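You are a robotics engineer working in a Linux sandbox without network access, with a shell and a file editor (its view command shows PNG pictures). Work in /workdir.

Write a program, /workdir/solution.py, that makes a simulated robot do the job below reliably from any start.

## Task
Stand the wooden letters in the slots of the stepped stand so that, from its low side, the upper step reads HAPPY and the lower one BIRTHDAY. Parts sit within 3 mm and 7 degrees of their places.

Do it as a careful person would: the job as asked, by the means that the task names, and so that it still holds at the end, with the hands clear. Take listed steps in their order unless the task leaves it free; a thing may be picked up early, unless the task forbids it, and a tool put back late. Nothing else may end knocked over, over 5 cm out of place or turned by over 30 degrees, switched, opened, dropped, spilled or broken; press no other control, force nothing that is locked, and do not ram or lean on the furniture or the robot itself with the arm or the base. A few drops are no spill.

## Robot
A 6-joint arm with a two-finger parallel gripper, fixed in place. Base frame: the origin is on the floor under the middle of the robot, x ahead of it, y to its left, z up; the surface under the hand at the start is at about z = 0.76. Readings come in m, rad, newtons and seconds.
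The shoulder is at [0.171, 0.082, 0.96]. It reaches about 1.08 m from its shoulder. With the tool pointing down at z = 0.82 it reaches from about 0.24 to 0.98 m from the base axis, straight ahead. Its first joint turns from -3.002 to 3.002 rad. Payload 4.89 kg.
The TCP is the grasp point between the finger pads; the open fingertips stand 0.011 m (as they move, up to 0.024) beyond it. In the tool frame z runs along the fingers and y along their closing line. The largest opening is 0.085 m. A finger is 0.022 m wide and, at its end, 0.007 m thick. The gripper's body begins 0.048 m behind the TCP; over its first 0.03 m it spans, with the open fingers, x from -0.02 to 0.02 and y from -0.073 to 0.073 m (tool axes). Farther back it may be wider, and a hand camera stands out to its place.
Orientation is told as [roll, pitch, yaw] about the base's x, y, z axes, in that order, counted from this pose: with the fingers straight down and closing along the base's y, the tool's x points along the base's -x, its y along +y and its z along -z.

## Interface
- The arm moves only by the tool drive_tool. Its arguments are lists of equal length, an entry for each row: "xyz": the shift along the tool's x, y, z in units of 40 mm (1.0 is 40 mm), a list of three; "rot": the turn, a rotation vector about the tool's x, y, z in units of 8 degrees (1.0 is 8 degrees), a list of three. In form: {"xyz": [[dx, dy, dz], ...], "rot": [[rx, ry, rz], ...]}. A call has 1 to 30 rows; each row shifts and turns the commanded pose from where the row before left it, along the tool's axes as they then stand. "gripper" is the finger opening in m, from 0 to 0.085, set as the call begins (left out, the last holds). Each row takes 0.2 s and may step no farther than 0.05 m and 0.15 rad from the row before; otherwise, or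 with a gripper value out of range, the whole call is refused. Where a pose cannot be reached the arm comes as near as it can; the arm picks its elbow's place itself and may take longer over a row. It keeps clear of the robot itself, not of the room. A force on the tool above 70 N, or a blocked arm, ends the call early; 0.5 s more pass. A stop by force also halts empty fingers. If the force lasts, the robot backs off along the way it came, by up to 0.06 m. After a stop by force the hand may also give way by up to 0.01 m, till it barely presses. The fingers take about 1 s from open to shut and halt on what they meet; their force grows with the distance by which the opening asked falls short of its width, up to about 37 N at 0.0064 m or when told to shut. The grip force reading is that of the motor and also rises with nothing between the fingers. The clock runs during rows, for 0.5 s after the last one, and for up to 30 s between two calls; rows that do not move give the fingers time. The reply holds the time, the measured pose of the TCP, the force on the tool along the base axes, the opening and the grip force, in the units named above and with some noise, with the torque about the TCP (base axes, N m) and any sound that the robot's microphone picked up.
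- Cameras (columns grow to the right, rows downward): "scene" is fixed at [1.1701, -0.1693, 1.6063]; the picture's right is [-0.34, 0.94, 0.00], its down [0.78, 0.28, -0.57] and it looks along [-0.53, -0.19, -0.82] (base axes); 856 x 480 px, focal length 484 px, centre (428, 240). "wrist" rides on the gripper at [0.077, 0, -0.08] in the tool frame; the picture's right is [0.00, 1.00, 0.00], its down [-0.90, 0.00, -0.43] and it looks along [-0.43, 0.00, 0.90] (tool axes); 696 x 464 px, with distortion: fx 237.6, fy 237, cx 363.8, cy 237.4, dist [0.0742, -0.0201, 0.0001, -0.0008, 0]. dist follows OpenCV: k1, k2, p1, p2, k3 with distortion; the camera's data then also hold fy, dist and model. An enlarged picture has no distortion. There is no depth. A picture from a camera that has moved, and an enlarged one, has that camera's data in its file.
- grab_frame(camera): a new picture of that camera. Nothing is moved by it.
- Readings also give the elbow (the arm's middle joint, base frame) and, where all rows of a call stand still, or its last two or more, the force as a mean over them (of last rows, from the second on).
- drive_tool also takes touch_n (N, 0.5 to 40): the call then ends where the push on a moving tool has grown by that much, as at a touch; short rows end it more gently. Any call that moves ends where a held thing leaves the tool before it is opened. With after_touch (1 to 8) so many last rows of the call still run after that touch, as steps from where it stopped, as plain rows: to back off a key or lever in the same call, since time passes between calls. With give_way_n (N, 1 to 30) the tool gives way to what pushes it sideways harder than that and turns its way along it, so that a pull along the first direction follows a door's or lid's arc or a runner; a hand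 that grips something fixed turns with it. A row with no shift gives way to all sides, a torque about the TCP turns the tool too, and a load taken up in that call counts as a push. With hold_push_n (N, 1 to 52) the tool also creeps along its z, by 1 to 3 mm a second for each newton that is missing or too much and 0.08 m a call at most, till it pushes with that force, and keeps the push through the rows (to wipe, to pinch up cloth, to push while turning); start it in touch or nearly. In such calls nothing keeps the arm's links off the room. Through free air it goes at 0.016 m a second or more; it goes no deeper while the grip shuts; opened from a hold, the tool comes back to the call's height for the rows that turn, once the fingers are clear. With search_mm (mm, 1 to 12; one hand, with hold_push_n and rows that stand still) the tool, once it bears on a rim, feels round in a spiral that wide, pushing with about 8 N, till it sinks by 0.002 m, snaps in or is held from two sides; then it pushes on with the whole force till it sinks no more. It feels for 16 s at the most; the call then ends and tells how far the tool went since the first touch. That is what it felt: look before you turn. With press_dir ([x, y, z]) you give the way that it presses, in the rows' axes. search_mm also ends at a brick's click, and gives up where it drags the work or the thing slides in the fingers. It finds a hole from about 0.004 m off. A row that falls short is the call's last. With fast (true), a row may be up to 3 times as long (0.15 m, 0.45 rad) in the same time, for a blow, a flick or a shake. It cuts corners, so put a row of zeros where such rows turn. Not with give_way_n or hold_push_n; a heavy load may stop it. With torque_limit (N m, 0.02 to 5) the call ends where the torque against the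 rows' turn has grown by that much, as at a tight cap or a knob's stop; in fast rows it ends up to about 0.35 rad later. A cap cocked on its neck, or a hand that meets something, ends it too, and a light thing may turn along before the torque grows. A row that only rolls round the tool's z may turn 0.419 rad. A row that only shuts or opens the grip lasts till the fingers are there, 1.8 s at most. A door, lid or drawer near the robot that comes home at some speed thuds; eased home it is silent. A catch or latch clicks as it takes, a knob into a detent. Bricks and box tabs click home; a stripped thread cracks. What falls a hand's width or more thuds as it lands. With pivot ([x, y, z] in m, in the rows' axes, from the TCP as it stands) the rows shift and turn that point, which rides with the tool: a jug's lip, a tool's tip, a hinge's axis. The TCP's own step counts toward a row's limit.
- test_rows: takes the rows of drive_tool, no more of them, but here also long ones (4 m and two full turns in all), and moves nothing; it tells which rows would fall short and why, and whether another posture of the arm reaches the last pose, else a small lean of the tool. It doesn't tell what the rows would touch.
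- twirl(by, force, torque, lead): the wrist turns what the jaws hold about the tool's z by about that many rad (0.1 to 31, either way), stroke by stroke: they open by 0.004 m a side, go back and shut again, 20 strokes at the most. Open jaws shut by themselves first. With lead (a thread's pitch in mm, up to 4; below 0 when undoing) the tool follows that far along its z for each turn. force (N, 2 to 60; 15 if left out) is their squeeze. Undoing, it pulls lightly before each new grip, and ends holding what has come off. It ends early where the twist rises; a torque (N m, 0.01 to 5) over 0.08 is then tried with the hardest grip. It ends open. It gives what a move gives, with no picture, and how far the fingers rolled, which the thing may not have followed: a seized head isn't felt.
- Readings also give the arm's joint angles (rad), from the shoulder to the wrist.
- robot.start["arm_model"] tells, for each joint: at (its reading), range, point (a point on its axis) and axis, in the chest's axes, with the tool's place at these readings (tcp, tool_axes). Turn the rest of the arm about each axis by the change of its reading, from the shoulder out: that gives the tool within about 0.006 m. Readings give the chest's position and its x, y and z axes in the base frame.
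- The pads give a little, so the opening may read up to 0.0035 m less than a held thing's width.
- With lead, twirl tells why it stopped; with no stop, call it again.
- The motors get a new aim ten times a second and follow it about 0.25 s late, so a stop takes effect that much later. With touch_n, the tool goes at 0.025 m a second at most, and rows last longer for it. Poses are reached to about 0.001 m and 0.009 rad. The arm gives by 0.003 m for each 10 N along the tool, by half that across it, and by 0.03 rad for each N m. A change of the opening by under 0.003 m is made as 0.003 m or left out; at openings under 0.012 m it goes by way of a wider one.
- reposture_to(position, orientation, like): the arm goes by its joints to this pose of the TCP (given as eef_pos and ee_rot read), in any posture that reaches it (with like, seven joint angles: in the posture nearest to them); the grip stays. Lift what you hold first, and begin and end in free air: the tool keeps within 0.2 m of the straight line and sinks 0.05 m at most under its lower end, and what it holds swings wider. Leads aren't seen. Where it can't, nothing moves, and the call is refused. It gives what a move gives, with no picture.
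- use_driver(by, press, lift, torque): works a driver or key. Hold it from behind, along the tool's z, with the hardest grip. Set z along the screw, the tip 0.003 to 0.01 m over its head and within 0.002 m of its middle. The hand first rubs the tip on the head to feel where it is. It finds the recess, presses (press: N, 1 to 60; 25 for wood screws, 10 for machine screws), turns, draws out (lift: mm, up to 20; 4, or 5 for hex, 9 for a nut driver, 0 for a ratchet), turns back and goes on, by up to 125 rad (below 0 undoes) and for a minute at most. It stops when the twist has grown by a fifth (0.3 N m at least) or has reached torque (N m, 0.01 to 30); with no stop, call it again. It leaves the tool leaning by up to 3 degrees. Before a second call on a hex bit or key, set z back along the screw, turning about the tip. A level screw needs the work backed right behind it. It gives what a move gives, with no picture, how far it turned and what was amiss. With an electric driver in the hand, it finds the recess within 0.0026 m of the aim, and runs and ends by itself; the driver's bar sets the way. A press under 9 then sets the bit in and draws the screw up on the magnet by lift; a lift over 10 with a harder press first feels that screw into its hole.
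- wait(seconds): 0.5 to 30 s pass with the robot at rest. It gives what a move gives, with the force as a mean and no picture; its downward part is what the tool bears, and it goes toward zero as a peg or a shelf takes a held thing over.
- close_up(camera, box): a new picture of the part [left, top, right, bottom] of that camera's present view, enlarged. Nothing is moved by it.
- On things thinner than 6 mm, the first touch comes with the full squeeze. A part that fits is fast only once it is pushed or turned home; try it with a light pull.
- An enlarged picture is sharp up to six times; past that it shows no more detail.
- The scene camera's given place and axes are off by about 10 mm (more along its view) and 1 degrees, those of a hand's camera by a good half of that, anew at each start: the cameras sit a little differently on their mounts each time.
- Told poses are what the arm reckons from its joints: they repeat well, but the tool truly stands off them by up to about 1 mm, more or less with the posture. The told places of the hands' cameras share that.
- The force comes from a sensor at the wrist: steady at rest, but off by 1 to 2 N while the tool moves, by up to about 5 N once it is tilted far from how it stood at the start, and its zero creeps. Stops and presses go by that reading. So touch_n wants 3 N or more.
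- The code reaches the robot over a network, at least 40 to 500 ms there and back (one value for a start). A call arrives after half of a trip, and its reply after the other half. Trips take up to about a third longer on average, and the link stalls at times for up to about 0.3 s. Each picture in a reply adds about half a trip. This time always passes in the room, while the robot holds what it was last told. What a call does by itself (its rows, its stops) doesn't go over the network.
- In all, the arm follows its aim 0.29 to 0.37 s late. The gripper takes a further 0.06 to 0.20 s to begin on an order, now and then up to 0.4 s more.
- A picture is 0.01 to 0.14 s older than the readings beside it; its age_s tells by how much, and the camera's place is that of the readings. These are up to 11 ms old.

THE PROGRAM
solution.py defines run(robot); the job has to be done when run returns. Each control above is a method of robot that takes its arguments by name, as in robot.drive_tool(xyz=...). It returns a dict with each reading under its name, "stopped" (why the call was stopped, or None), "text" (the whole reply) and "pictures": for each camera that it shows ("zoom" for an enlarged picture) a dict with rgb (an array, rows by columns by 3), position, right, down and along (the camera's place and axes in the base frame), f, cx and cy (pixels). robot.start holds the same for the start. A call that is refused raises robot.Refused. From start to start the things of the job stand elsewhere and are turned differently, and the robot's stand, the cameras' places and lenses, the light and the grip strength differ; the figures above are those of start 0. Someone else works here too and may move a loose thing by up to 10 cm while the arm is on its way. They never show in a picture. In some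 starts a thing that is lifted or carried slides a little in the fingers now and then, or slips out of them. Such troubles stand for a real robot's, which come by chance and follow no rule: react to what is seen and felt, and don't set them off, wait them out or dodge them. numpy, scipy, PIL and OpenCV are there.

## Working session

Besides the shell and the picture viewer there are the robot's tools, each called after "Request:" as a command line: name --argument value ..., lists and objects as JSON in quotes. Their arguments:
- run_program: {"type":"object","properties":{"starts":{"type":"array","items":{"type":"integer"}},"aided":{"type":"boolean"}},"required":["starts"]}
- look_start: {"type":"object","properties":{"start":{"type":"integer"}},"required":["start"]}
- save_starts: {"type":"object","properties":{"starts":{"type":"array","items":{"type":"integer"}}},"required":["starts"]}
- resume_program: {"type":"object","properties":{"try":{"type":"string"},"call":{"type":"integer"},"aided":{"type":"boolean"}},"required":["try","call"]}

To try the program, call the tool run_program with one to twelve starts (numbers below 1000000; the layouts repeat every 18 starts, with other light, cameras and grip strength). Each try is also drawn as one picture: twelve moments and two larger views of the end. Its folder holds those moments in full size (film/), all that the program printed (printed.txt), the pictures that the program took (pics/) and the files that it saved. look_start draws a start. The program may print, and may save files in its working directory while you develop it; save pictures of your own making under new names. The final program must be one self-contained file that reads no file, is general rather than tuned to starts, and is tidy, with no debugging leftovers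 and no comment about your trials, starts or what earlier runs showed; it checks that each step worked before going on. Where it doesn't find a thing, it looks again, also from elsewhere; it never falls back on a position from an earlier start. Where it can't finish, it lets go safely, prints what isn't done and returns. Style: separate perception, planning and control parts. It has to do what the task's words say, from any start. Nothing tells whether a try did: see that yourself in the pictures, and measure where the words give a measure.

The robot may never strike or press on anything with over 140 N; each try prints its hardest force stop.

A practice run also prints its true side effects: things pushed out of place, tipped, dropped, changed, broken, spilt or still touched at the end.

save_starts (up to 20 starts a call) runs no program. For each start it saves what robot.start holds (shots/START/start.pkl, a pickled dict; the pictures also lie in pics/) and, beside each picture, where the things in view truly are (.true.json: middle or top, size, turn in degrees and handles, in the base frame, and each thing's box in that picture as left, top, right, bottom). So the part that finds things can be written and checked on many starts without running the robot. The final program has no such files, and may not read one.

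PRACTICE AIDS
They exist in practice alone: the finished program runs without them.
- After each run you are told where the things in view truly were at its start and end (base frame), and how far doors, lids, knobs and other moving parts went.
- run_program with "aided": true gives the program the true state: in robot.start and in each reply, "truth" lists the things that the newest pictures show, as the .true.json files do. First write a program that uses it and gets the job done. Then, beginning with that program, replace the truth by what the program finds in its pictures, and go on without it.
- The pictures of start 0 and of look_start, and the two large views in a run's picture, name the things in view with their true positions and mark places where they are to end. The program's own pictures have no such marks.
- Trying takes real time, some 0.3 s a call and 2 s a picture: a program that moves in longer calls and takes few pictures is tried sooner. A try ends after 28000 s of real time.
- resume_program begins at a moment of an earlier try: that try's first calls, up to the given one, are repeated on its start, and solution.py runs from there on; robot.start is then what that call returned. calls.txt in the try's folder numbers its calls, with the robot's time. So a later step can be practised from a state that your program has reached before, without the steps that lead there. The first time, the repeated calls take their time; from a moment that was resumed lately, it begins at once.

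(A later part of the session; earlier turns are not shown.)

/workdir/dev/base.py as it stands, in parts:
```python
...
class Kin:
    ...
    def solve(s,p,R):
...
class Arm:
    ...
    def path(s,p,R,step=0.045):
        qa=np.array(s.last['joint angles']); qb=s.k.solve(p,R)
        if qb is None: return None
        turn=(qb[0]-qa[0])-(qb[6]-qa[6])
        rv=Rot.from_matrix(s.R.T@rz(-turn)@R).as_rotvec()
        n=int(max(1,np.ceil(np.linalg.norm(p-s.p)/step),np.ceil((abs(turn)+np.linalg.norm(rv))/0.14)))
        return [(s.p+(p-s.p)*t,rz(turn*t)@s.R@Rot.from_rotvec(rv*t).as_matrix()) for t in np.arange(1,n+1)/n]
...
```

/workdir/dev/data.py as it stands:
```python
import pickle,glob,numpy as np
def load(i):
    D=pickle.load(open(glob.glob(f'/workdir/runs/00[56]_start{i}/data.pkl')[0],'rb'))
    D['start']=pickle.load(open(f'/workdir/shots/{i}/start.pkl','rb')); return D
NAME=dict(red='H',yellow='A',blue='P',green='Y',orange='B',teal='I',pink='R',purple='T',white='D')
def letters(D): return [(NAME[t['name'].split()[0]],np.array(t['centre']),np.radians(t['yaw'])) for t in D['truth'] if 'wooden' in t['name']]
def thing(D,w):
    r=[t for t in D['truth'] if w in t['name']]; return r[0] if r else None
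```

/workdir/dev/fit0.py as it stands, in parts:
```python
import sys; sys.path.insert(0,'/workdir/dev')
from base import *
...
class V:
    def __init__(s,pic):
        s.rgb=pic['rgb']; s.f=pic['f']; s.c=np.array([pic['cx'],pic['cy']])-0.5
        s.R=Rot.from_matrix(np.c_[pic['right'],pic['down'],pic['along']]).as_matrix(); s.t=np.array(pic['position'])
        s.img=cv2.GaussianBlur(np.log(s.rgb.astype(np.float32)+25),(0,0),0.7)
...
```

```bash
cd /workdir; mkdir -p src; cat > src/10_head.py <<'E'
"""Stand the wooden letters in the stepped stand so that it reads HAPPY over BIRTHDAY.

The file has five parts: shapes, perception, planning, control, and the job that joins them.
Lengths are metres and poses are 4x4 matrices in the base frame unless a name says otherwise.
"""
from dataclasses import dataclass, field
from itertools import product

import cv2
import numpy as np
from scipy import ndimage
from scipy.spatial.transform import Rotation

MM = 0.001
DEG = np.pi / 180
UP = np.array([0.0, 0.0, 1.0])


# ======================================================================================
# Shapes: poses, the letters, the stand and the hand
# ======================================================================================

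def make_pose(rotation=None, position=(0, 0, 0)):
    pose = np.eye(4)
    if rotation is not None:
        pose[:3, :3] = rotation
    pose[:3, 3] = position
    return pose


def turn(vector):
    return Rotation.from_rotvec(vector).as_matrix()


def turn_vector(rotation):
    return Rotation.from_matrix(rotation).as_rotvec()


def flat_pose(x, y, z, yaw):
    return make_pose(turn(UP * yaw), (x, y, z))


def yaw_of(pose):
    return np.arctan2(pose[1, 0], pose[0, 0])


def inverse(pose):
    return make_pose(pose[:3, :3].T, -pose[:3, 3] @ pose[:3, :3])


def apply(pose, points):
    return np.asarray(points) @ pose[:3, :3].T + pose[:3, 3]


def shifted(pose, offset):
    return make_pose(pose[:3, :3], pose[:3, 3] + offset)


def raised(pose, height):
    return shifted(pose, UP * height)


def unit(vectors):
    return vectors / np.maximum(np.linalg.norm(vectors, axis=-1, keepdims=True), 1e-12)


def pose_gap(a, b):
    """Distance and angle between two poses."""
    return np.linalg.norm(a[:3, 3] - b[:3, 3]), np.linalg.norm(turn_vector(a[:3, :3].T @ b[:3, :3]))


@dataclass
class Box:
    pose: np.ndarray
    half: np.ndarray

    @staticmethod
    def between(low_mm, high_mm):
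        low, high = np.array(low_mm) * MM, np.array(high_mm) * MM
        return Box(make_pose(position=(low + high) / 2), abs(high - low) / 2)

    def placed(self, pose):
        return Box(pose @ self.pose, self.half)

    def grown(self, margin):
        return Box(self.pose, self.half + margin)

    def corners(self):
        return apply(self.pose, np.array(list(product((-1, 1), repeat=3))) * self.half)

    def skin(self, spacing):
        """Points that cover the surface."""
        ticks = [np.linspace(-1, 1, int(np.ceil(2 * h / spacing)) + 1) for h in self.half]
        grid = np.stack(np.meshgrid(*ticks), -1).reshape(-1, 3)
        return apply(self.pose, grid[abs(grid).max(1) > 0.999] * self.half)

    def hides(self, points, eye):
        """Which of the points cannot be seen from the eye because of this box."""
        back = inverse(self.pose)
        start = apply(back, points)
        ray = apply(back, eye) - start + 1e-12
        a, b = (-self.half - start) / ray, (self.half - start) / ray
        return np.minimum(np.maximum(a, b).min(1), 1) > np.maximum(np.minimum(a, b).max(1), 0)


def along_line(a, b, spacing):
    """Points spread over a straight edge, clear of its ends, and the edge's direction at each."""
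    a, b = np.array(a, float), np.array(b, float)
    count = max(1, round(np.linalg.norm(b - a) / spacing))
    share = (np.arange(count)[:, None] + 0.5) / count
    return a + share * (b - a), np.tile(unit(b - a), (count, 1))


def arc(x, z, radius, first, last):
    angles = np.linspace(first, last, round(abs(last - first) / 15) + 1) * DEG
    return list(zip(x + radius * np.cos(angles), z + radius * np.sin(angles)))


def mirrored(right_half):
    return right_half + [(-x, z) for x, z in reversed(right_half)]


# A letter's frame: origin under the middle of its foot, z up, x to the right as it is read from -y.
# Outlines are in mm; the first loop runs counter-clockwise, holes run clockwise.
WIDTH, THICKNESS, FOOT, HEIGHT = 35 * MM, 15 * MM, 13.8 * MM, 61.6 * MM
LETTER_BOX = Box.between((-17.5, -7.5, 0), (17.5, 7.5, 61.6))
LETTER_MIDDLE = UP * HEIGHT / 2
BOWL_HOLE = [(-7.6, 53.1), *arc(0.7, 46.3, 6.8, 90, -90), (-7.6, 39.5)]
OUTLINES = {
    "H": [mirrored([(7.6, 33.8), (7.6, 13.8), (17.5, 13.8), (17.5, 61.6), (7.6, 61.6), (7.6, 42.2)])],
    "A": [mirrored([(5.4, 22.7), (7.4, 13.8), (17.5, 13.8), (5.6, 61.6)]), [(-3.3, 32), (0, 46.6), (3.3, 32)]],
    "P": [[(-17.5, 13.8), (-7.6, 13.8), (-7.6, 31), *arc(2.2, 46.3, 15.3, -90, 90), (-17.5, 61.6)], BOWL_HOLE],
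    "Y": [[(0, 43.7), (-6.6, 61.6), (-17.3, 61.6), (-4.9, 33.5), (-4.9, 13.8),
           (4.9, 13.8), (4.9, 33.5), (17.3, 61.6), (6.6, 61.6)]],
    "B": [[(-17.5, 13.8), *arc(3.3, 28, 14.2, -90, 45), (12, 39.8), *arc(2.4, 48.5, 13.1, -30, 90), (-17.5, 61.6)],
          [(-7.6, 53.3), *arc(0.8, 48.4, 4.9, 90, -90), (-7.6, 43.5)],
          [(-7.6, 33.8), *arc(1.9, 28.2, 5.6, 90, -90), (-7.6, 22.6)]],
    "I": [mirrored([(12.4, 13.8), (12.4, 21.4), (4.9, 21.4), (4.9, 54.1), (12.4, 54.1), (12.4, 61.6)])],
    "R": [[(-17.5, 13.8), (-7.6, 13.8), (-7.6, 31), (-1.6, 31), (6.4, 13.8), (17.5, 13.8), (8.5, 32.4),
           *arc(2.2, 46.3, 15.3, -45, 90), (-17.5, 61.6)], BOWL_HOLE],
    "T": [mirrored([(4.9, 13.8), (4.9, 52.9), (17.5, 52.9), (17.5, 61.6)])],
    "D": [[(-17.5, 13.8), *arc(1, 30.3, 16.5, -90, 0), *arc(1, 45.1, 16.5, 0, 90), (-17.5, 61.6)],
          [(-7.6, 53.1), *arc(0.5, 46.1, 7, 90, 0), *arc(0.5, 29.2, 7, 0, -90), (-7.6, 22.2)]],
}
FOOT_OUTLINE = [(-17.5, 0.6), (17.5, 0.6), (17.5, 13.8), (-17.5, 13.8)]
SYMMETRIC = "HAYIT"
HALF_TURN = make_pose(turn(UP * np.pi))


class LetterShape:
    """A glyph on its foot, as a prism: its edges, its painted surface, and what of them an eye sees."""
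    CELL = 0.25 * MM
    CORNER = np.array([-20, -2]) * MM
    middle = LETTER_MIDDLE

    def __init__(self, glyph):
        self.glyph = glyph
        self.loops = [np.array(loop) * MM for loop in OUTLINES[glyph]]
        foot = np.array(FOOT_OUTLINE) * MM
        section = self._raster(self.loops) | self._raster([foot])
        self.core = cv2.erode(section, np.ones((5, 5), np.uint8)) > 0
        pieces = [piece for loop in self.loops + [foot] for piece in self._edges_of(loop, loop is foot)]
        self.points, self.tangents, self.before, self.after, self.sharp = map(np.concatenate, zip(*pieces))
        self.paint = self._paint_points()

    def _raster(self, loops):
        image = np.zeros((266, 160), np.uint8)
        cv2.fillPoly(image, [np.int32(((loop - self.CORNER) / self.CELL - 0.5) * 16) for loop in loops], 1, shift=4)
        return image

    @staticmethod
    def _edges_of(loop, is_foot):
        """Yields points and directions of edges, the normals of the sides that meet there, and if they crease."""
        def piece(a, b, before, after, sharp):
            points, tangents = along_line(a, b, 2.5 * MM)
            return (points, tangents, *(np.tile(n, (len(points), 1)) for n in (before, after)),
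                    np.full(len(points), sharp))

        def outward(a, b):
            return unit(np.array([b[1] - a[1], 0, a[0] - b[0]]))

        half = THICKNESS / 2
        for previous, here, following in zip(np.roll(loop, 1, 0), loop, np.roll(loop, -1, 0)):
            before, after = outward(previous, here), outward(here, following)
            on_foot = not is_foot and abs(here[1] - FOOT) < 0.1 * MM
            if not (on_foot and abs(following[1] - FOOT) < 0.1 * MM):
                for y in (-half, half):
                    yield piece((here[0], y, here[1]), (following[0], y, following[1]), after, after, True)
            if not (on_foot and abs(here[0]) > WIDTH / 2 - 0.1 * MM):
                yield piece((here[0], -half, here[1]), (here[0], half, here[1]), before, after, before @ after < 0.85)

    def _paint_points(self):
        inside = cv2.erode(self._raster(self.loops), np.ones((11, 11), np.uint8))[6::16, 2::16]
        face = (np.argwhere(inside)[:, ::-1] * 16 + (2, 6)) * self.CELL + self.CORNER
        points = [np.insert(face, 1, y, 1) for y in (-THICKNESS / 2, THICKNESS / 2)]
        rim = self.points[(self.points[:, 1] == THICKNESS / 2) & (self.points[:, 2] > FOOT + 2 * MM)][::2]
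        return np.vstack(points + [rim * (1, share, 1) for share in (-0.6, 0, 0.6)])

    def sees(self, points, eye):
        ray = unit(eye - points)
        exit_y = np.sign(ray[:, 1]) * THICKNESS / 2
        length = np.clip((exit_y - points[:, 1]) / (ray[:, 1] + 1e-12), 0, 70 * MM)
        steps = length[:, None, None] * np.linspace(0.15, 1, 18)[:, None] ** 2
        cells = np.int32((points[:, None, ::2] + steps * ray[:, None, ::2] - self.CORNER) / self.CELL)
        return ~self.core[cells[..., 1].clip(0, 265), cells[..., 0].clip(0, 159)].any(1)

    def edges(self, eye):
        ray = eye - self.points
        grazed = (ray * self.before).sum(1) * (ray * self.after).sum(1) < 0
        chosen = np.flatnonzero(self.sharp | grazed)
        chosen = chosen[self.sees(self.points[chosen], eye)]
        return self.points[chosen], self.tangents[chosen]


SHAPES = {glyph: LetterShape(glyph) for glyph in OUTLINES}


# The stand's frame: origin on the table under its middle, x to the right as it is read, low side at -y.
SLOT_PITCH, SLOT_DEPTH, SLOT_RIM = 44 * MM, 12 * MM, np.array([19, 9, 0]) * MM
STAND_BOXES = [Box.between((-186, -44, 0), (186, 44, 30)), Box.between((-120, 8, 0), (120, 44, 72))]


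@dataclass(eq=False)
class Slot:
    glyph: str
    upper: bool
    mouth: np.ndarray

    def seat(self, stand):
        """The pose of a letter that stands in this slot."""
        return stand @ make_pose(position=self.mouth - UP * SLOT_DEPTH)


SLOTS = [Slot(glyph, upper, np.array([(i - (len(word) - 1) / 2) * SLOT_PITCH, y * MM, z * MM]))
         for word, upper, y, z in (("BIRTHDAY", False, -24, 30), ("HAPPY", True, 26, 72))
         for i, glyph in enumerate(word)]


class StandShape:
    """The edges of the two step tops and of the slot rims."""
    middle = UP * 36 * MM

    def __init__(self):
        bevel = np.array([0.3, 0.3, 0]) * MM
        tops = [(box.pose[:3, 3] + UP * box.half[2], box.half - bevel, 5 * MM) for box in STAND_BOXES]
        pieces = []
        for centre, half, inset in tops + [(slot.mouth, SLOT_RIM, 2 * MM) for slot in SLOTS]:
            for axis, side in product((0, 1), (-1, 1)):
                reach, middle = np.zeros(3), centre.copy()
                reach[axis] = half[axis] - inset
                middle[1 - axis] += side * half[1 - axis]
                pieces.append(along_line(middle - reach, middle + reach, (3.5 if axis else 6) * MM))
        self.points, self.tangents = map(np.concatenate, zip(*pieces))
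        self.step = STAND_BOXES[1].grown(np.array([1, 1, -1]) * MM)

    def edges(self, eye):
        seen = ~self.step.hides(self.points, eye)
        return self.points[seen], self.tangents[seen]


STAND = StandShape()

# The hand in the tool frame.
TOOL_DOWN = np.diag([-1.0, 1.0, -1.0])
MAX_OPENING = 0.085
PAD_HALF_WIDTH = 11 * MM
HAND_BODY = [Box.between((-20, -30, -62), (20, 30, -47)), Box.between((-31, -42, -100), (31, 42, -62)),
             Box.between((-40, -25, -190), (40, 25, -85)), Box.between((-25, -40, -190), (25, 40, -85)),
             Box.between((-61, -19, -122), (-35, 19, -79)), Box.between((-44, -44, -300), (44, 44, -190))]
CAMERA_BODY = [Box.between((60, -16, -118), (101, 16, -73)), Box.between((35, -8, -126), (65, 8, -100))]


def fingertip_reach(opening):
    """How far the fingertips stand beyond the TCP; they swing on a link as they open."""
    link, knuckle = 57 * MM, 5 * MM
    return np.sqrt(link ** 2 - (opening / 2 - knuckle) ** 2) - 32.5 * MM


def finger_boxes(opening):
    tip, face = fingertip_reach(opening) / MM, opening / 2 / MM
    widest = 60 + 0.32 * face
    parts = [((-11, face, tip - 9), (11, face + 8, tip)), ((-11, face, tip - 38), (11, face + 13, tip - 9)),
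             ((-20, face, tip - 50), (20, face + 18, tip - 35)),
             ((-15, face, tip - 58), (15, face + 31, tip - 40)),
             ((-20, min(face, 14), tip - 76), (20, (face + 31 + widest) / 2 + 3, tip - 54)),
             ((-20, 25, tip - 104), (20, widest, tip - 72))]
    return [Box.between(np.multiply(low, (1, side, 1)), np.multiply(high, (1, side, 1)))
            for low, high in parts for side in (-1, 1)]
E
cat > src/20_view.py <<'E'


# ======================================================================================
# Perception
# ======================================================================================

@dataclass
class Mount:
    """How a camera truly sits, in the frame that the robot tells for it."""
    offset: np.ndarray = field(default_factory=lambda: np.eye(4))


def told_camera(picture):
    axes = np.column_stack([picture["right"], picture["down"], picture["along"]])
    return make_pose(Rotation.from_matrix(axes).as_matrix(), picture["position"])


def sample(image, pixels):
    pixels = np.float32(pixels)
    return cv2.remap(image, pixels[..., 0], pixels[..., 1], cv2.INTER_LINEAR, borderMode=cv2.BORDER_REPLICATE)


class View:
    """An undistorted picture with its camera, and the parts of the robot that may be in the way."""

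    def __init__(self, picture, mount, in_the_way=()):
        self.rgb = np.asarray(picture["rgb"], np.uint8)
        self.size = np.array(self.rgb.shape[1::-1])
        self.focal = picture["f"]
        self.centre = np.array([picture["cx"], picture["cy"]]) - 0.5
        self.told, self.mount, self.in_the_way = told_camera(picture), mount, list(in_the_way)
        self.smooth = cv2.GaussianBlur(np.float32(self.rgb), (0, 0), 0.8)
        self.level = float(np.percentile(self.smooth[::4, ::4].max(2), 75)) + 1

    @property
    def camera(self):
        return self.told @ self.mount.offset

    @property
    def eye(self):
        return self.camera[:3, 3]

    def pixels(self, in_camera):
        return in_camera[..., :2] / np.maximum(in_camera[..., 2:], 1e-3) * self.focal + self.centre

    def project(self, points):
        return self.pixels(apply(inverse(self.camera), points))

    def scale_at(self, point):
        """Pixels per metre."""
        return self.focal / max(apply(inverse(self.camera), point)[2], 1e-3)

    def inside(self, pixels, margin=3):
        return ((pixels >= margin) & (pixels <= self.size - 1 - margin)).all(-1)

    def shows(self, points, others=()):
        seen = self.inside(self.project(points))
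        for box in self.in_the_way + list(others):
            seen &= ~box.hides(points, self.eye)
        return seen

    def cover(self, boxes):
        """The mask of the pixels that these boxes take up."""
        mask = np.zeros(self.rgb.shape[:2], np.uint8)
        for box in boxes:
            outline = self.project(box.corners()).clip(-1e4, 1e4)
            cv2.fillConvexPoly(mask, cv2.convexHull(np.int32(outline.round())), 1)
        return mask > 0

    def edges_of(self, shape, pose, others=()):
        """The visible edge points of a shape: in its own frame, as pixels, and their normals in the picture."""
        points, tangents = shape.edges(apply(inverse(pose), self.eye))
        seen = self.shows(apply(pose, points), others)
        points, tangents = points[seen], tangents[seen]
        pixels = self.project(apply(pose, points))
        run = self.project(apply(pose, points + tangents * MM)) - pixels
        long = np.linalg.norm(run, axis=1) > 0.2 * MM * self.scale_at(apply(pose, shape.middle))
        return points[long], pixels[long], unit(run[long, ::-1] * (-1, 1))

    def nearest_edges(self, pixels, normals, reach):
        """For each pixel, the offset along its normal to the likeliest edge, and how clear that edge is (0 to 1)."""
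        offsets = np.arange(-2 * reach - 1.5, 2 * reach + 1.6, 0.5)
        line = pixels[:, None] + offsets[:, None] * normals[:, None]
        beside = normals[:, None, ::-1] * (-1, 1)
        profile = sum(sample(self.smooth, line + k * beside) for k in (-1.5, 0, 1.5)) / 3
        slope = np.linalg.norm(profile[:, 2:] - profile[:, :-2], axis=2) / self.level
        before, here, after, offsets = slope[:, :-2], slope[:, 1:-1], slope[:, 2:], offsets[2:-2]
        clear = here ** 2 / (here ** 2 + 0.03 ** 2) * ((here >= before) & (here > after))
        best = (clear * here ** 0.3 * np.exp(-0.5 * (offsets / reach) ** 2)).argmax(1)
        before, here, after, clear = (a[np.arange(len(best)), best] for a in (before, here, after, clear))
        return offsets[best] + np.clip(0.25 * (before - after) / np.minimum(before - 2 * here + after, -1e-6), -1, 1), clear


ON_TABLE = np.array([0.02, 0.02, 0.0003, 0.002, 0.002, 0.3])


def nudged(pose, middle, step, axes=np.eye(3)):
    """The pose after a shift and a turn about a point of the thing, both given along these axes."""
    rotation = turn(axes @ step[3:6]) @ pose[:3, :3]
    return make_pose(rotation, apply(pose, middle) + axes @ step[:3] - rotation @ middle)


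def align(shape, pose, views, spread, reaches_mm, others=(), axes=np.eye(3), mount_spread=None):
    """Fits a shape's edges to those of the pictures. The spread tells how far the pose may be off in shift and
    turn. With a mount_spread, the mount that the views share is corrected as well."""
    spread = np.array(spread) if mount_spread is None else np.r_[spread, mount_spread]
    mounts = [view.mount.offset for view in views]
    step = np.zeros(len(spread))

    def mount_at(index, step):
        return mounts[index] if mount_spread is None else mounts[index] @ make_pose(turn(step[9:]), step[6:9])

    def projected(matches, step):
        moved = nudged(pose, shape.middle, step, axes)
        return np.concatenate([
            (views[i].pixels(apply(inverse(views[i].told @ mount_at(i, step)) @ moved, points)) * normals).sum(1)
            for i, points, normals, *_ in matches])

    for reach_mm in reaches_mm:
        matches, moved = [], nudged(pose, shape.middle, step, axes)
        for i, view in enumerate(views):
            points, pixels, normals = view.edges_of(shape, moved, others)
            if len(points) >= 10:
                reach = max(1.0, reach_mm * MM * view.scale_at(apply(moved, points.mean(0))))
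                offsets, clear = view.nearest_edges(pixels, normals, reach)
                matches.append((i, points, normals, (pixels * normals).sum(1) + offsets, clear,
                                np.full(len(points), reach / 2)))
        if not matches:
            break
        target, clear, width = (np.concatenate([match[k] for match in matches]) for k in (3, 4, 5))
        here = projected(matches, step)
        slopes = np.column_stack([(projected(matches, step + 1e-5 * e) - here) / 1e-5 for e in np.eye(len(step))])
        change = np.zeros(len(step))
        for _ in range(4):
            misses = (target - here - slopes @ change) / width
            weights = clear / (1 + misses ** 2) / (3 * width) ** 2
            change = np.linalg.solve(slopes.T @ (slopes * weights[:, None]) + np.diag(spread ** -2),
                                     slopes.T @ (weights * (target - here)) - step / spread ** 2)
        step += change
        for i, view in enumerate(views):
            view.mount.offset = mount_at(i, step)
    return nudged(pose, shape.middle, step, axes)


def edge_support(shape, pose, views, others=(), tolerance_mm=0.5):
    """The share of the shape's visible edges that the pictures bear out."""
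    found, count = 0.0, 0
    for view in views:
        points, pixels, normals = view.edges_of(shape, pose, others)
        if len(points):
            reach = max(0.8, tolerance_mm * MM * view.scale_at(apply(pose, points.mean(0))))
            offsets, clear = view.nearest_edges(pixels, normals, reach)
            found += (clear * np.exp(-0.5 * (offsets / reach) ** 2)).sum()
            count += len(points)
    return found / max(count, 30)
E
cat > dev/build.sh <<'E'
#!/bin/bash
cd /workdir; cat src/[0-9]*.py > dev/lib.py
E
chmod +x dev/build.sh; dev/build.sh
cat > dev/ds.py <<'E'
import sys; sys.path.insert(0,'/workdir/dev')
from lib import *
import lib, pickle, time
from data import load, letters, thing
def hand_at(pose,opening=0.085):
    T=make_pose(pose[1],pose[0]); return [b.grown(0.004).placed(T) for b in finger_boxes(opening)+HAND_BODY[:1]]
def views(D):
    wm,sm=Mount(),Mount(); out=[]
    for d in D['views']:
        v=View(d['pic'],wm,hand_at(d['pose'])) if d['cam']=='wrist' else View(d['pic'],sm)
        v.tag=d['tag']; v.rec=d; out.append(v)
    return out,wm,sm
def true_stand(D):
    t=thing(D,'stand'); return flat_pose(*t['centre'][:2],0.76,np.radians(t['yaw']))
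def true_letters(D): return [(g,flat_pose(c[0],c[1],0.76,y)) for g,c,y in letters(D)]
def draw(v,items,im=None,r=10):
    im=v.rgb[:,:,::-1].copy() if im is None else im
    for shape,pose in items:
        for u in v.edges_of(shape,pose)[1]: cv2.circle(im,tuple(np.round(u*16).astype(int)),r,(0,255,0),-1,cv2.LINE_AA,4)
    return im
def sheet(ims,cols,name='a',size=None):
    if size: ims=[cv2.resize(i,size,interpolation=cv2.INTER_AREA) for i in ims]
    ims=list(ims)
    while len(ims)%cols: ims.append(ims[0]*0)
    cv2.imwrite(f'/workdir/view/{name}.png',np.vstack([np.hstack(ims[k:k+cols]) for k in range(0,len(ims),cols)]))
E
cat > dev/t_cal.py <<'E'
from ds import *
cal={}
for i in range(18):
    D=load(i); V,wm,sm=views(D); S=[v for v in V if v.tag[0]=='stand']; T0=true_stand(D); t=time.time()
    T=align(STAND,T0,S,[0.01,0.01,0.003,0.001,0.001,0.05],[8,6,4,3,2,1.5,1,0.7,0.5,0.5],mount_spread=[0.006]*3+[0.01]*3)
    sc=[v for v in V if v.tag[0]=='scene']
    print(i,len(S),np.round((T[:3,3]-T0[:3,3])*1000,1),round(np.degrees(yaw_of(T)-yaw_of(T0)),2),np.round(wm.offset[:3,3]*1000,1),np.round(turn_vector(wm.offset[:3,:3])*1000,1),[round(float(edge_support(STAND,T,[v])),2) for v in S],round(time.time()-t,2))
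    cal[i]=(T,wm.offset)
pickle.dump(cal,open('/workdir/dev/cal.pkl','wb'))
print([(v.rec['box'],v.focal,v.centre.tolist()) for v in V[:3]])
E
python3 dev/t_cal.py
```

```text
0 6 [-0.4  0.3 -0.6] -0.09 [ 1.9 -0.7 -8.2] [-4.7  4.3 -1.9] [0.75, 0.78, 0.76, 0.75, 0.8, 0.79] 0.33
1 6 [-0.1  0.4 -0.2] -0.24 [-2.6 -0.7  0.3] [-9.  -0.4 -0.6] [0.8, 0.83, 0.82, 0.78, 0.81, 0.82] 0.34
2 6 [-0.5 -0.  -1. ] -0.43 [-1.2  3.  -8.9] [-11.7  -3.9   0.1] [0.82, 0.84, 0.8, 0.83, 0.82, 0.81] 0.34
3 6 [-0.9 -0.  -2.1] 0.13 [ -4.4  -1.7 -10.5] [ -2.5   7.7 -12.9] [0.6, 0.56, 0.35, 0.28, 0.67, 0.65] 0.33
4 6 [-0.1  0.3 -1.7] 0.19 [ 6.2  1.2 -8.7] [-9.5 -2.6 -2.6] [0.81, 0.85, 0.82, 0.8, 0.79, 0.85] 0.34
5 6 [-0.1  0.7 -2.3] 0.32 [-2.7 -1.7  1. ] [  4.6  -1.4 -12.3] [0.66, 0.6, 0.35, 0.27, 0.72, 0.69] 0.34
6 6 [-1.1  0.6 -1.3] -0.45 [ 5.4 -3.8  5.6] [-5.1 -4.8 -8.1] [0.79, 0.82, 0.79, 0.8, 0.8, 0.81] 0.34
7 6 [-0.  -0.2 -0.8] -0.0 [-0.4  0.5 -4. ] [-11.6   4.2   1.9] [0.8, 0.81, 0.79, 0.77, 0.81, 0.85] 0.35
8 6 [ 0.   0.5 -0.2] 0.13 [ 2.7 -3.4 -9.4] [-5.6 -4.4 -3.4] [0.8, 0.82, 0.82, 0.74, 0.82, 0.8] 0.34
9 6 [ 0.8 -0.4 -0.3] 0.56 [ -3.1   2.6 -15.6] [ 3.8  3.2 -4.7] [0.61, 0.63, 0.33, 0.26, 0.64, 0.63] 0.58
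10 6 [ 0.5 -0.  -0.3] 0.42 [-3.3 -5.2  0.6] [  5.1   7.6 -13.5] [0.77, 0.8, 0.82, 0.77, 0.81, 0.82] 0.65
11 6 [ 0.2 -0.1 -0.8] 0.24 [ 1.  -1.6  3.7] [-2.5  1.3 -0.9] [0.8, 0.82, 0.83, 0.78, 0.81, 0.84] 0.6
12 6 [ 0.2 -0.  -0.8] -0.35 [-7.1  1.9  6.6] [-3.9  0.7 -3.3] [0.78, 0.8, 0.8, 0.78, 0.81, 0.84] 0.64
13 6 [ 0.7  0.  -0.9] -0.43 [-1.2  5.7  2.1] [  1.1 -15.   -5.8] [0.75, 0.77, 0.76, 0.74, 0.78, 0.8] 0.32
14 6 [-0.6  0.2 -2. ] 0.11 [0.7 1.5 0.3] [-5.2 -2.2  5.7] [0.78, 0.81, 0.81, 0.77, 0.78, 0.82] 0.34
15 6 [ 0.5  0.1 -0.9] 0.07 [-2.6 -1.   5.7] [  3.2   0.2 -10.9] [0.79, 0.74, 0.79, 0.74, 0.76, 0.77] 0.33
16 6 [ 1.   0.8 -0.8] -0.08 [ 0.6 -2.2  7.3] [-7.6  9.8 -6.1] [0.82, 0.75, 0.81, 0.77, 0.82, 0.78] 0.32
17 6 [ 0.1  0.4 -2. ] 0.34 [-1.9 -2.7 -7.6] [-6.6 -3.2 -4.8] [0.81, 0.86, 0.84, 0.83, 0.83, 0.85] 0.34
[([0, 0, 696, 464], 244.7, [362.0, 235.3]), ([30, 40, 378, 272], 485.3, [652.5, 388.4]), ([350, 40, 696, 272], 485.4, [41.1, 388.3])]
```

```bash
cd /workdir; cat > dev/t_col.py <<'E'
from ds import *
cal=pickle.load(open('/workdir/dev/cal.pkl','rb'))
S={g:[] for g in list(OUTLINES)+['table','stand']}; tiles=[]
for i in range(18):
    if i in (3,5,9): continue
    D=load(i); V,wm,sm=views(D); T,wm.offset=cal[i]; L=true_letters(D)
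    W=[v for v in V if v.tag[0] in('tile','stand')]
    tb=[]
    for v in W:
        X,Y=np.meshgrid(np.arange(-0.5,0.5,0.006),np.arange(-0.14,0.14,0.006)); P=apply(T,np.c_[X.ravel(),Y.ravel(),0*X.ravel()]); P=P[(P[:,0]-P[:,1])>(T[0,3]-T[1,3])-0.18]
        ok=v.shows(P,[b.grown(0.003).placed(T) for b in STAND_BOXES]+[LETTER_BOX.grown(0.003).placed(p) for g,p in L])
        if ok.sum()>10: tb.append(sample(v.smooth,v.project(P[ok])[None])[0])
        P=apply(T,np.c_[np.arange(-0.18,0.18,0.003),np.full(120,-0.039),np.full(120,0.03)]); ok=v.shows(P,[LETTER_BOX.grown(0.003).placed(p) for g,p in L])
        v.st=sample(v.smooth,v.project(P[ok])[None])[0] if ok.sum() else np.zeros((0,3))
    print(i,np.median(np.vstack(tb),0).round(),'per view G:',[int(np.median(t[:,1])) for t in tb])
    ref=np.median(np.vstack(tb),0); S['table'].append(np.vstack(tb)[::20]/ref); S['stand'].append(np.vstack([v.st for v in W])/ref)
    for k,(g,p) in enumerate(L):
        for v in W:
            sh=SHAPES[g]; P=sh.paint[sh.sees(sh.paint,apply(inverse(p),v.eye))]; P=apply(p,P)
            ok=v.shows(P,[LETTER_BOX.grown(0.002).placed(q) for j,(h,q) in enumerate(L) if j!=k]+[b.placed(T) for b in STAND_BOXES])
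            if ok.sum()>5: S[g].append(sample(v.smooth,v.project(P[ok])[None])[0]/ref)
S={g:np.vstack(s) for g,s in S.items()}; pickle.dump(S,open('/workdir/dev/col.pkl','wb'))
col=dict(H=(0,0,255),A=(0,255,255),P=(255,60,0),Y=(0,200,0),B=(0,128,255),I=(200,200,0),R=(200,130,255),T=(200,0,140),D=(255,255,255),table=(60,100,130),stand=(90,90,90))
a=np.zeros((800,800,3),np.uint8); b=a.copy()
for g in ['table','stand']+list(OUTLINES):
    s=np.log(S[g][np.random.default_rng(0).integers(len(S[g]),size=12000 if g=='table' else 2500)]+0.04)
    x=s[:,0]-s[:,1]; y=s[:,2]-s[:,1]; l=s[:,1]
    a[np.clip(500-y*220,0,799).astype(int),np.clip(400+x*220,0,799).astype(int)]=col[g]
    b[np.clip(250-l*220,0,799).astype(int),np.clip(400+x*220,0,799).astype(int)]=col[g]
for im,y0 in ((a,500),(b,250)):
    for k in np.arange(-2,2.1,0.5):
        cv2.putText(im,str(k),(int(400+k*220)-10,795),0,0.4,(255,255,255)); cv2.putText(im,str(k),(0,int(y0-k*220)+4),0,0.4,(255,255,255))
sheet([a,b],2)
E
python3 dev/t_col.py
```

```text
0 [171. 116.  55.] per view G: [118, 107, 116, 106, 111, 118, 146, 133, 110, 116, 117, 104, 104, 126]
1 [192. 124.  58.] per view G: [128, 111, 134, 106, 124, 141, 130, 143, 125, 130, 134, 115, 122, 118, 108]
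2 [194. 133.  63.] per view G: [152, 135, 132, 129, 123, 129, 170, 129, 130, 120, 141, 133, 129, 137]
4 [197. 134.  63.] per view G: [142, 133, 131, 125, 130, 145, 148, 139, 145, 126, 135, 125, 121, 129]
6 [198. 133.  65.] per view G: [145, 135, 140, 120, 123, 150, 168, 132, 114, 131, 130, 127, 117, 133]
7 [205. 136.  63.] per view G: [133, 153, 129, 151, 132, 130, 147, 140, 136, 130, 133, 140, 129, 108, 125]
8 [193. 125.  59.] per view G: [134, 127, 140, 103, 121, 133, 133, 126, 104, 132, 126, 108, 101, 119]
10 [194. 138.  67.] per view G: [151, 131, 146, 129, 141, 143, 160, 132, 131, 135, 138, 131, 117, 133]
11 [196. 124.  55.] per view G: [111, 141, 116, 136, 120, 121, 132, 132, 135, 120, 122, 113, 120, 109, 122]
12 [189. 125.  61.] per view G: [145, 126, 126, 119, 127, 138, 164, 124, 112, 108, 122, 109, 114, 118]
13 [192. 128.  61.] per view G: [128, 140, 131, 136, 126, 134, 153, 117, 117, 125, 121, 118, 130, 132]
14 [185. 107.  46.] per view G: [123, 102, 114, 93, 107, 118, 149, 116, 104, 98, 102, 99, 102, 100]
15 [189. 127.  61.] per view G: [131, 121, 130, 115, 122, 129, 124, 123, 119, 139, 128, 129, 133, 124]
16 [190. 128.  61.] per view G: [147, 126, 130, 125, 130, 116, 163, 140, 124, 121, 126, 129, 114, 123]
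17 [205. 140.  67.] per view G: [140, 151, 137, 164, 126, 144, 143, 153, 145, 126, 137, 127, 121, 123, 121]
```

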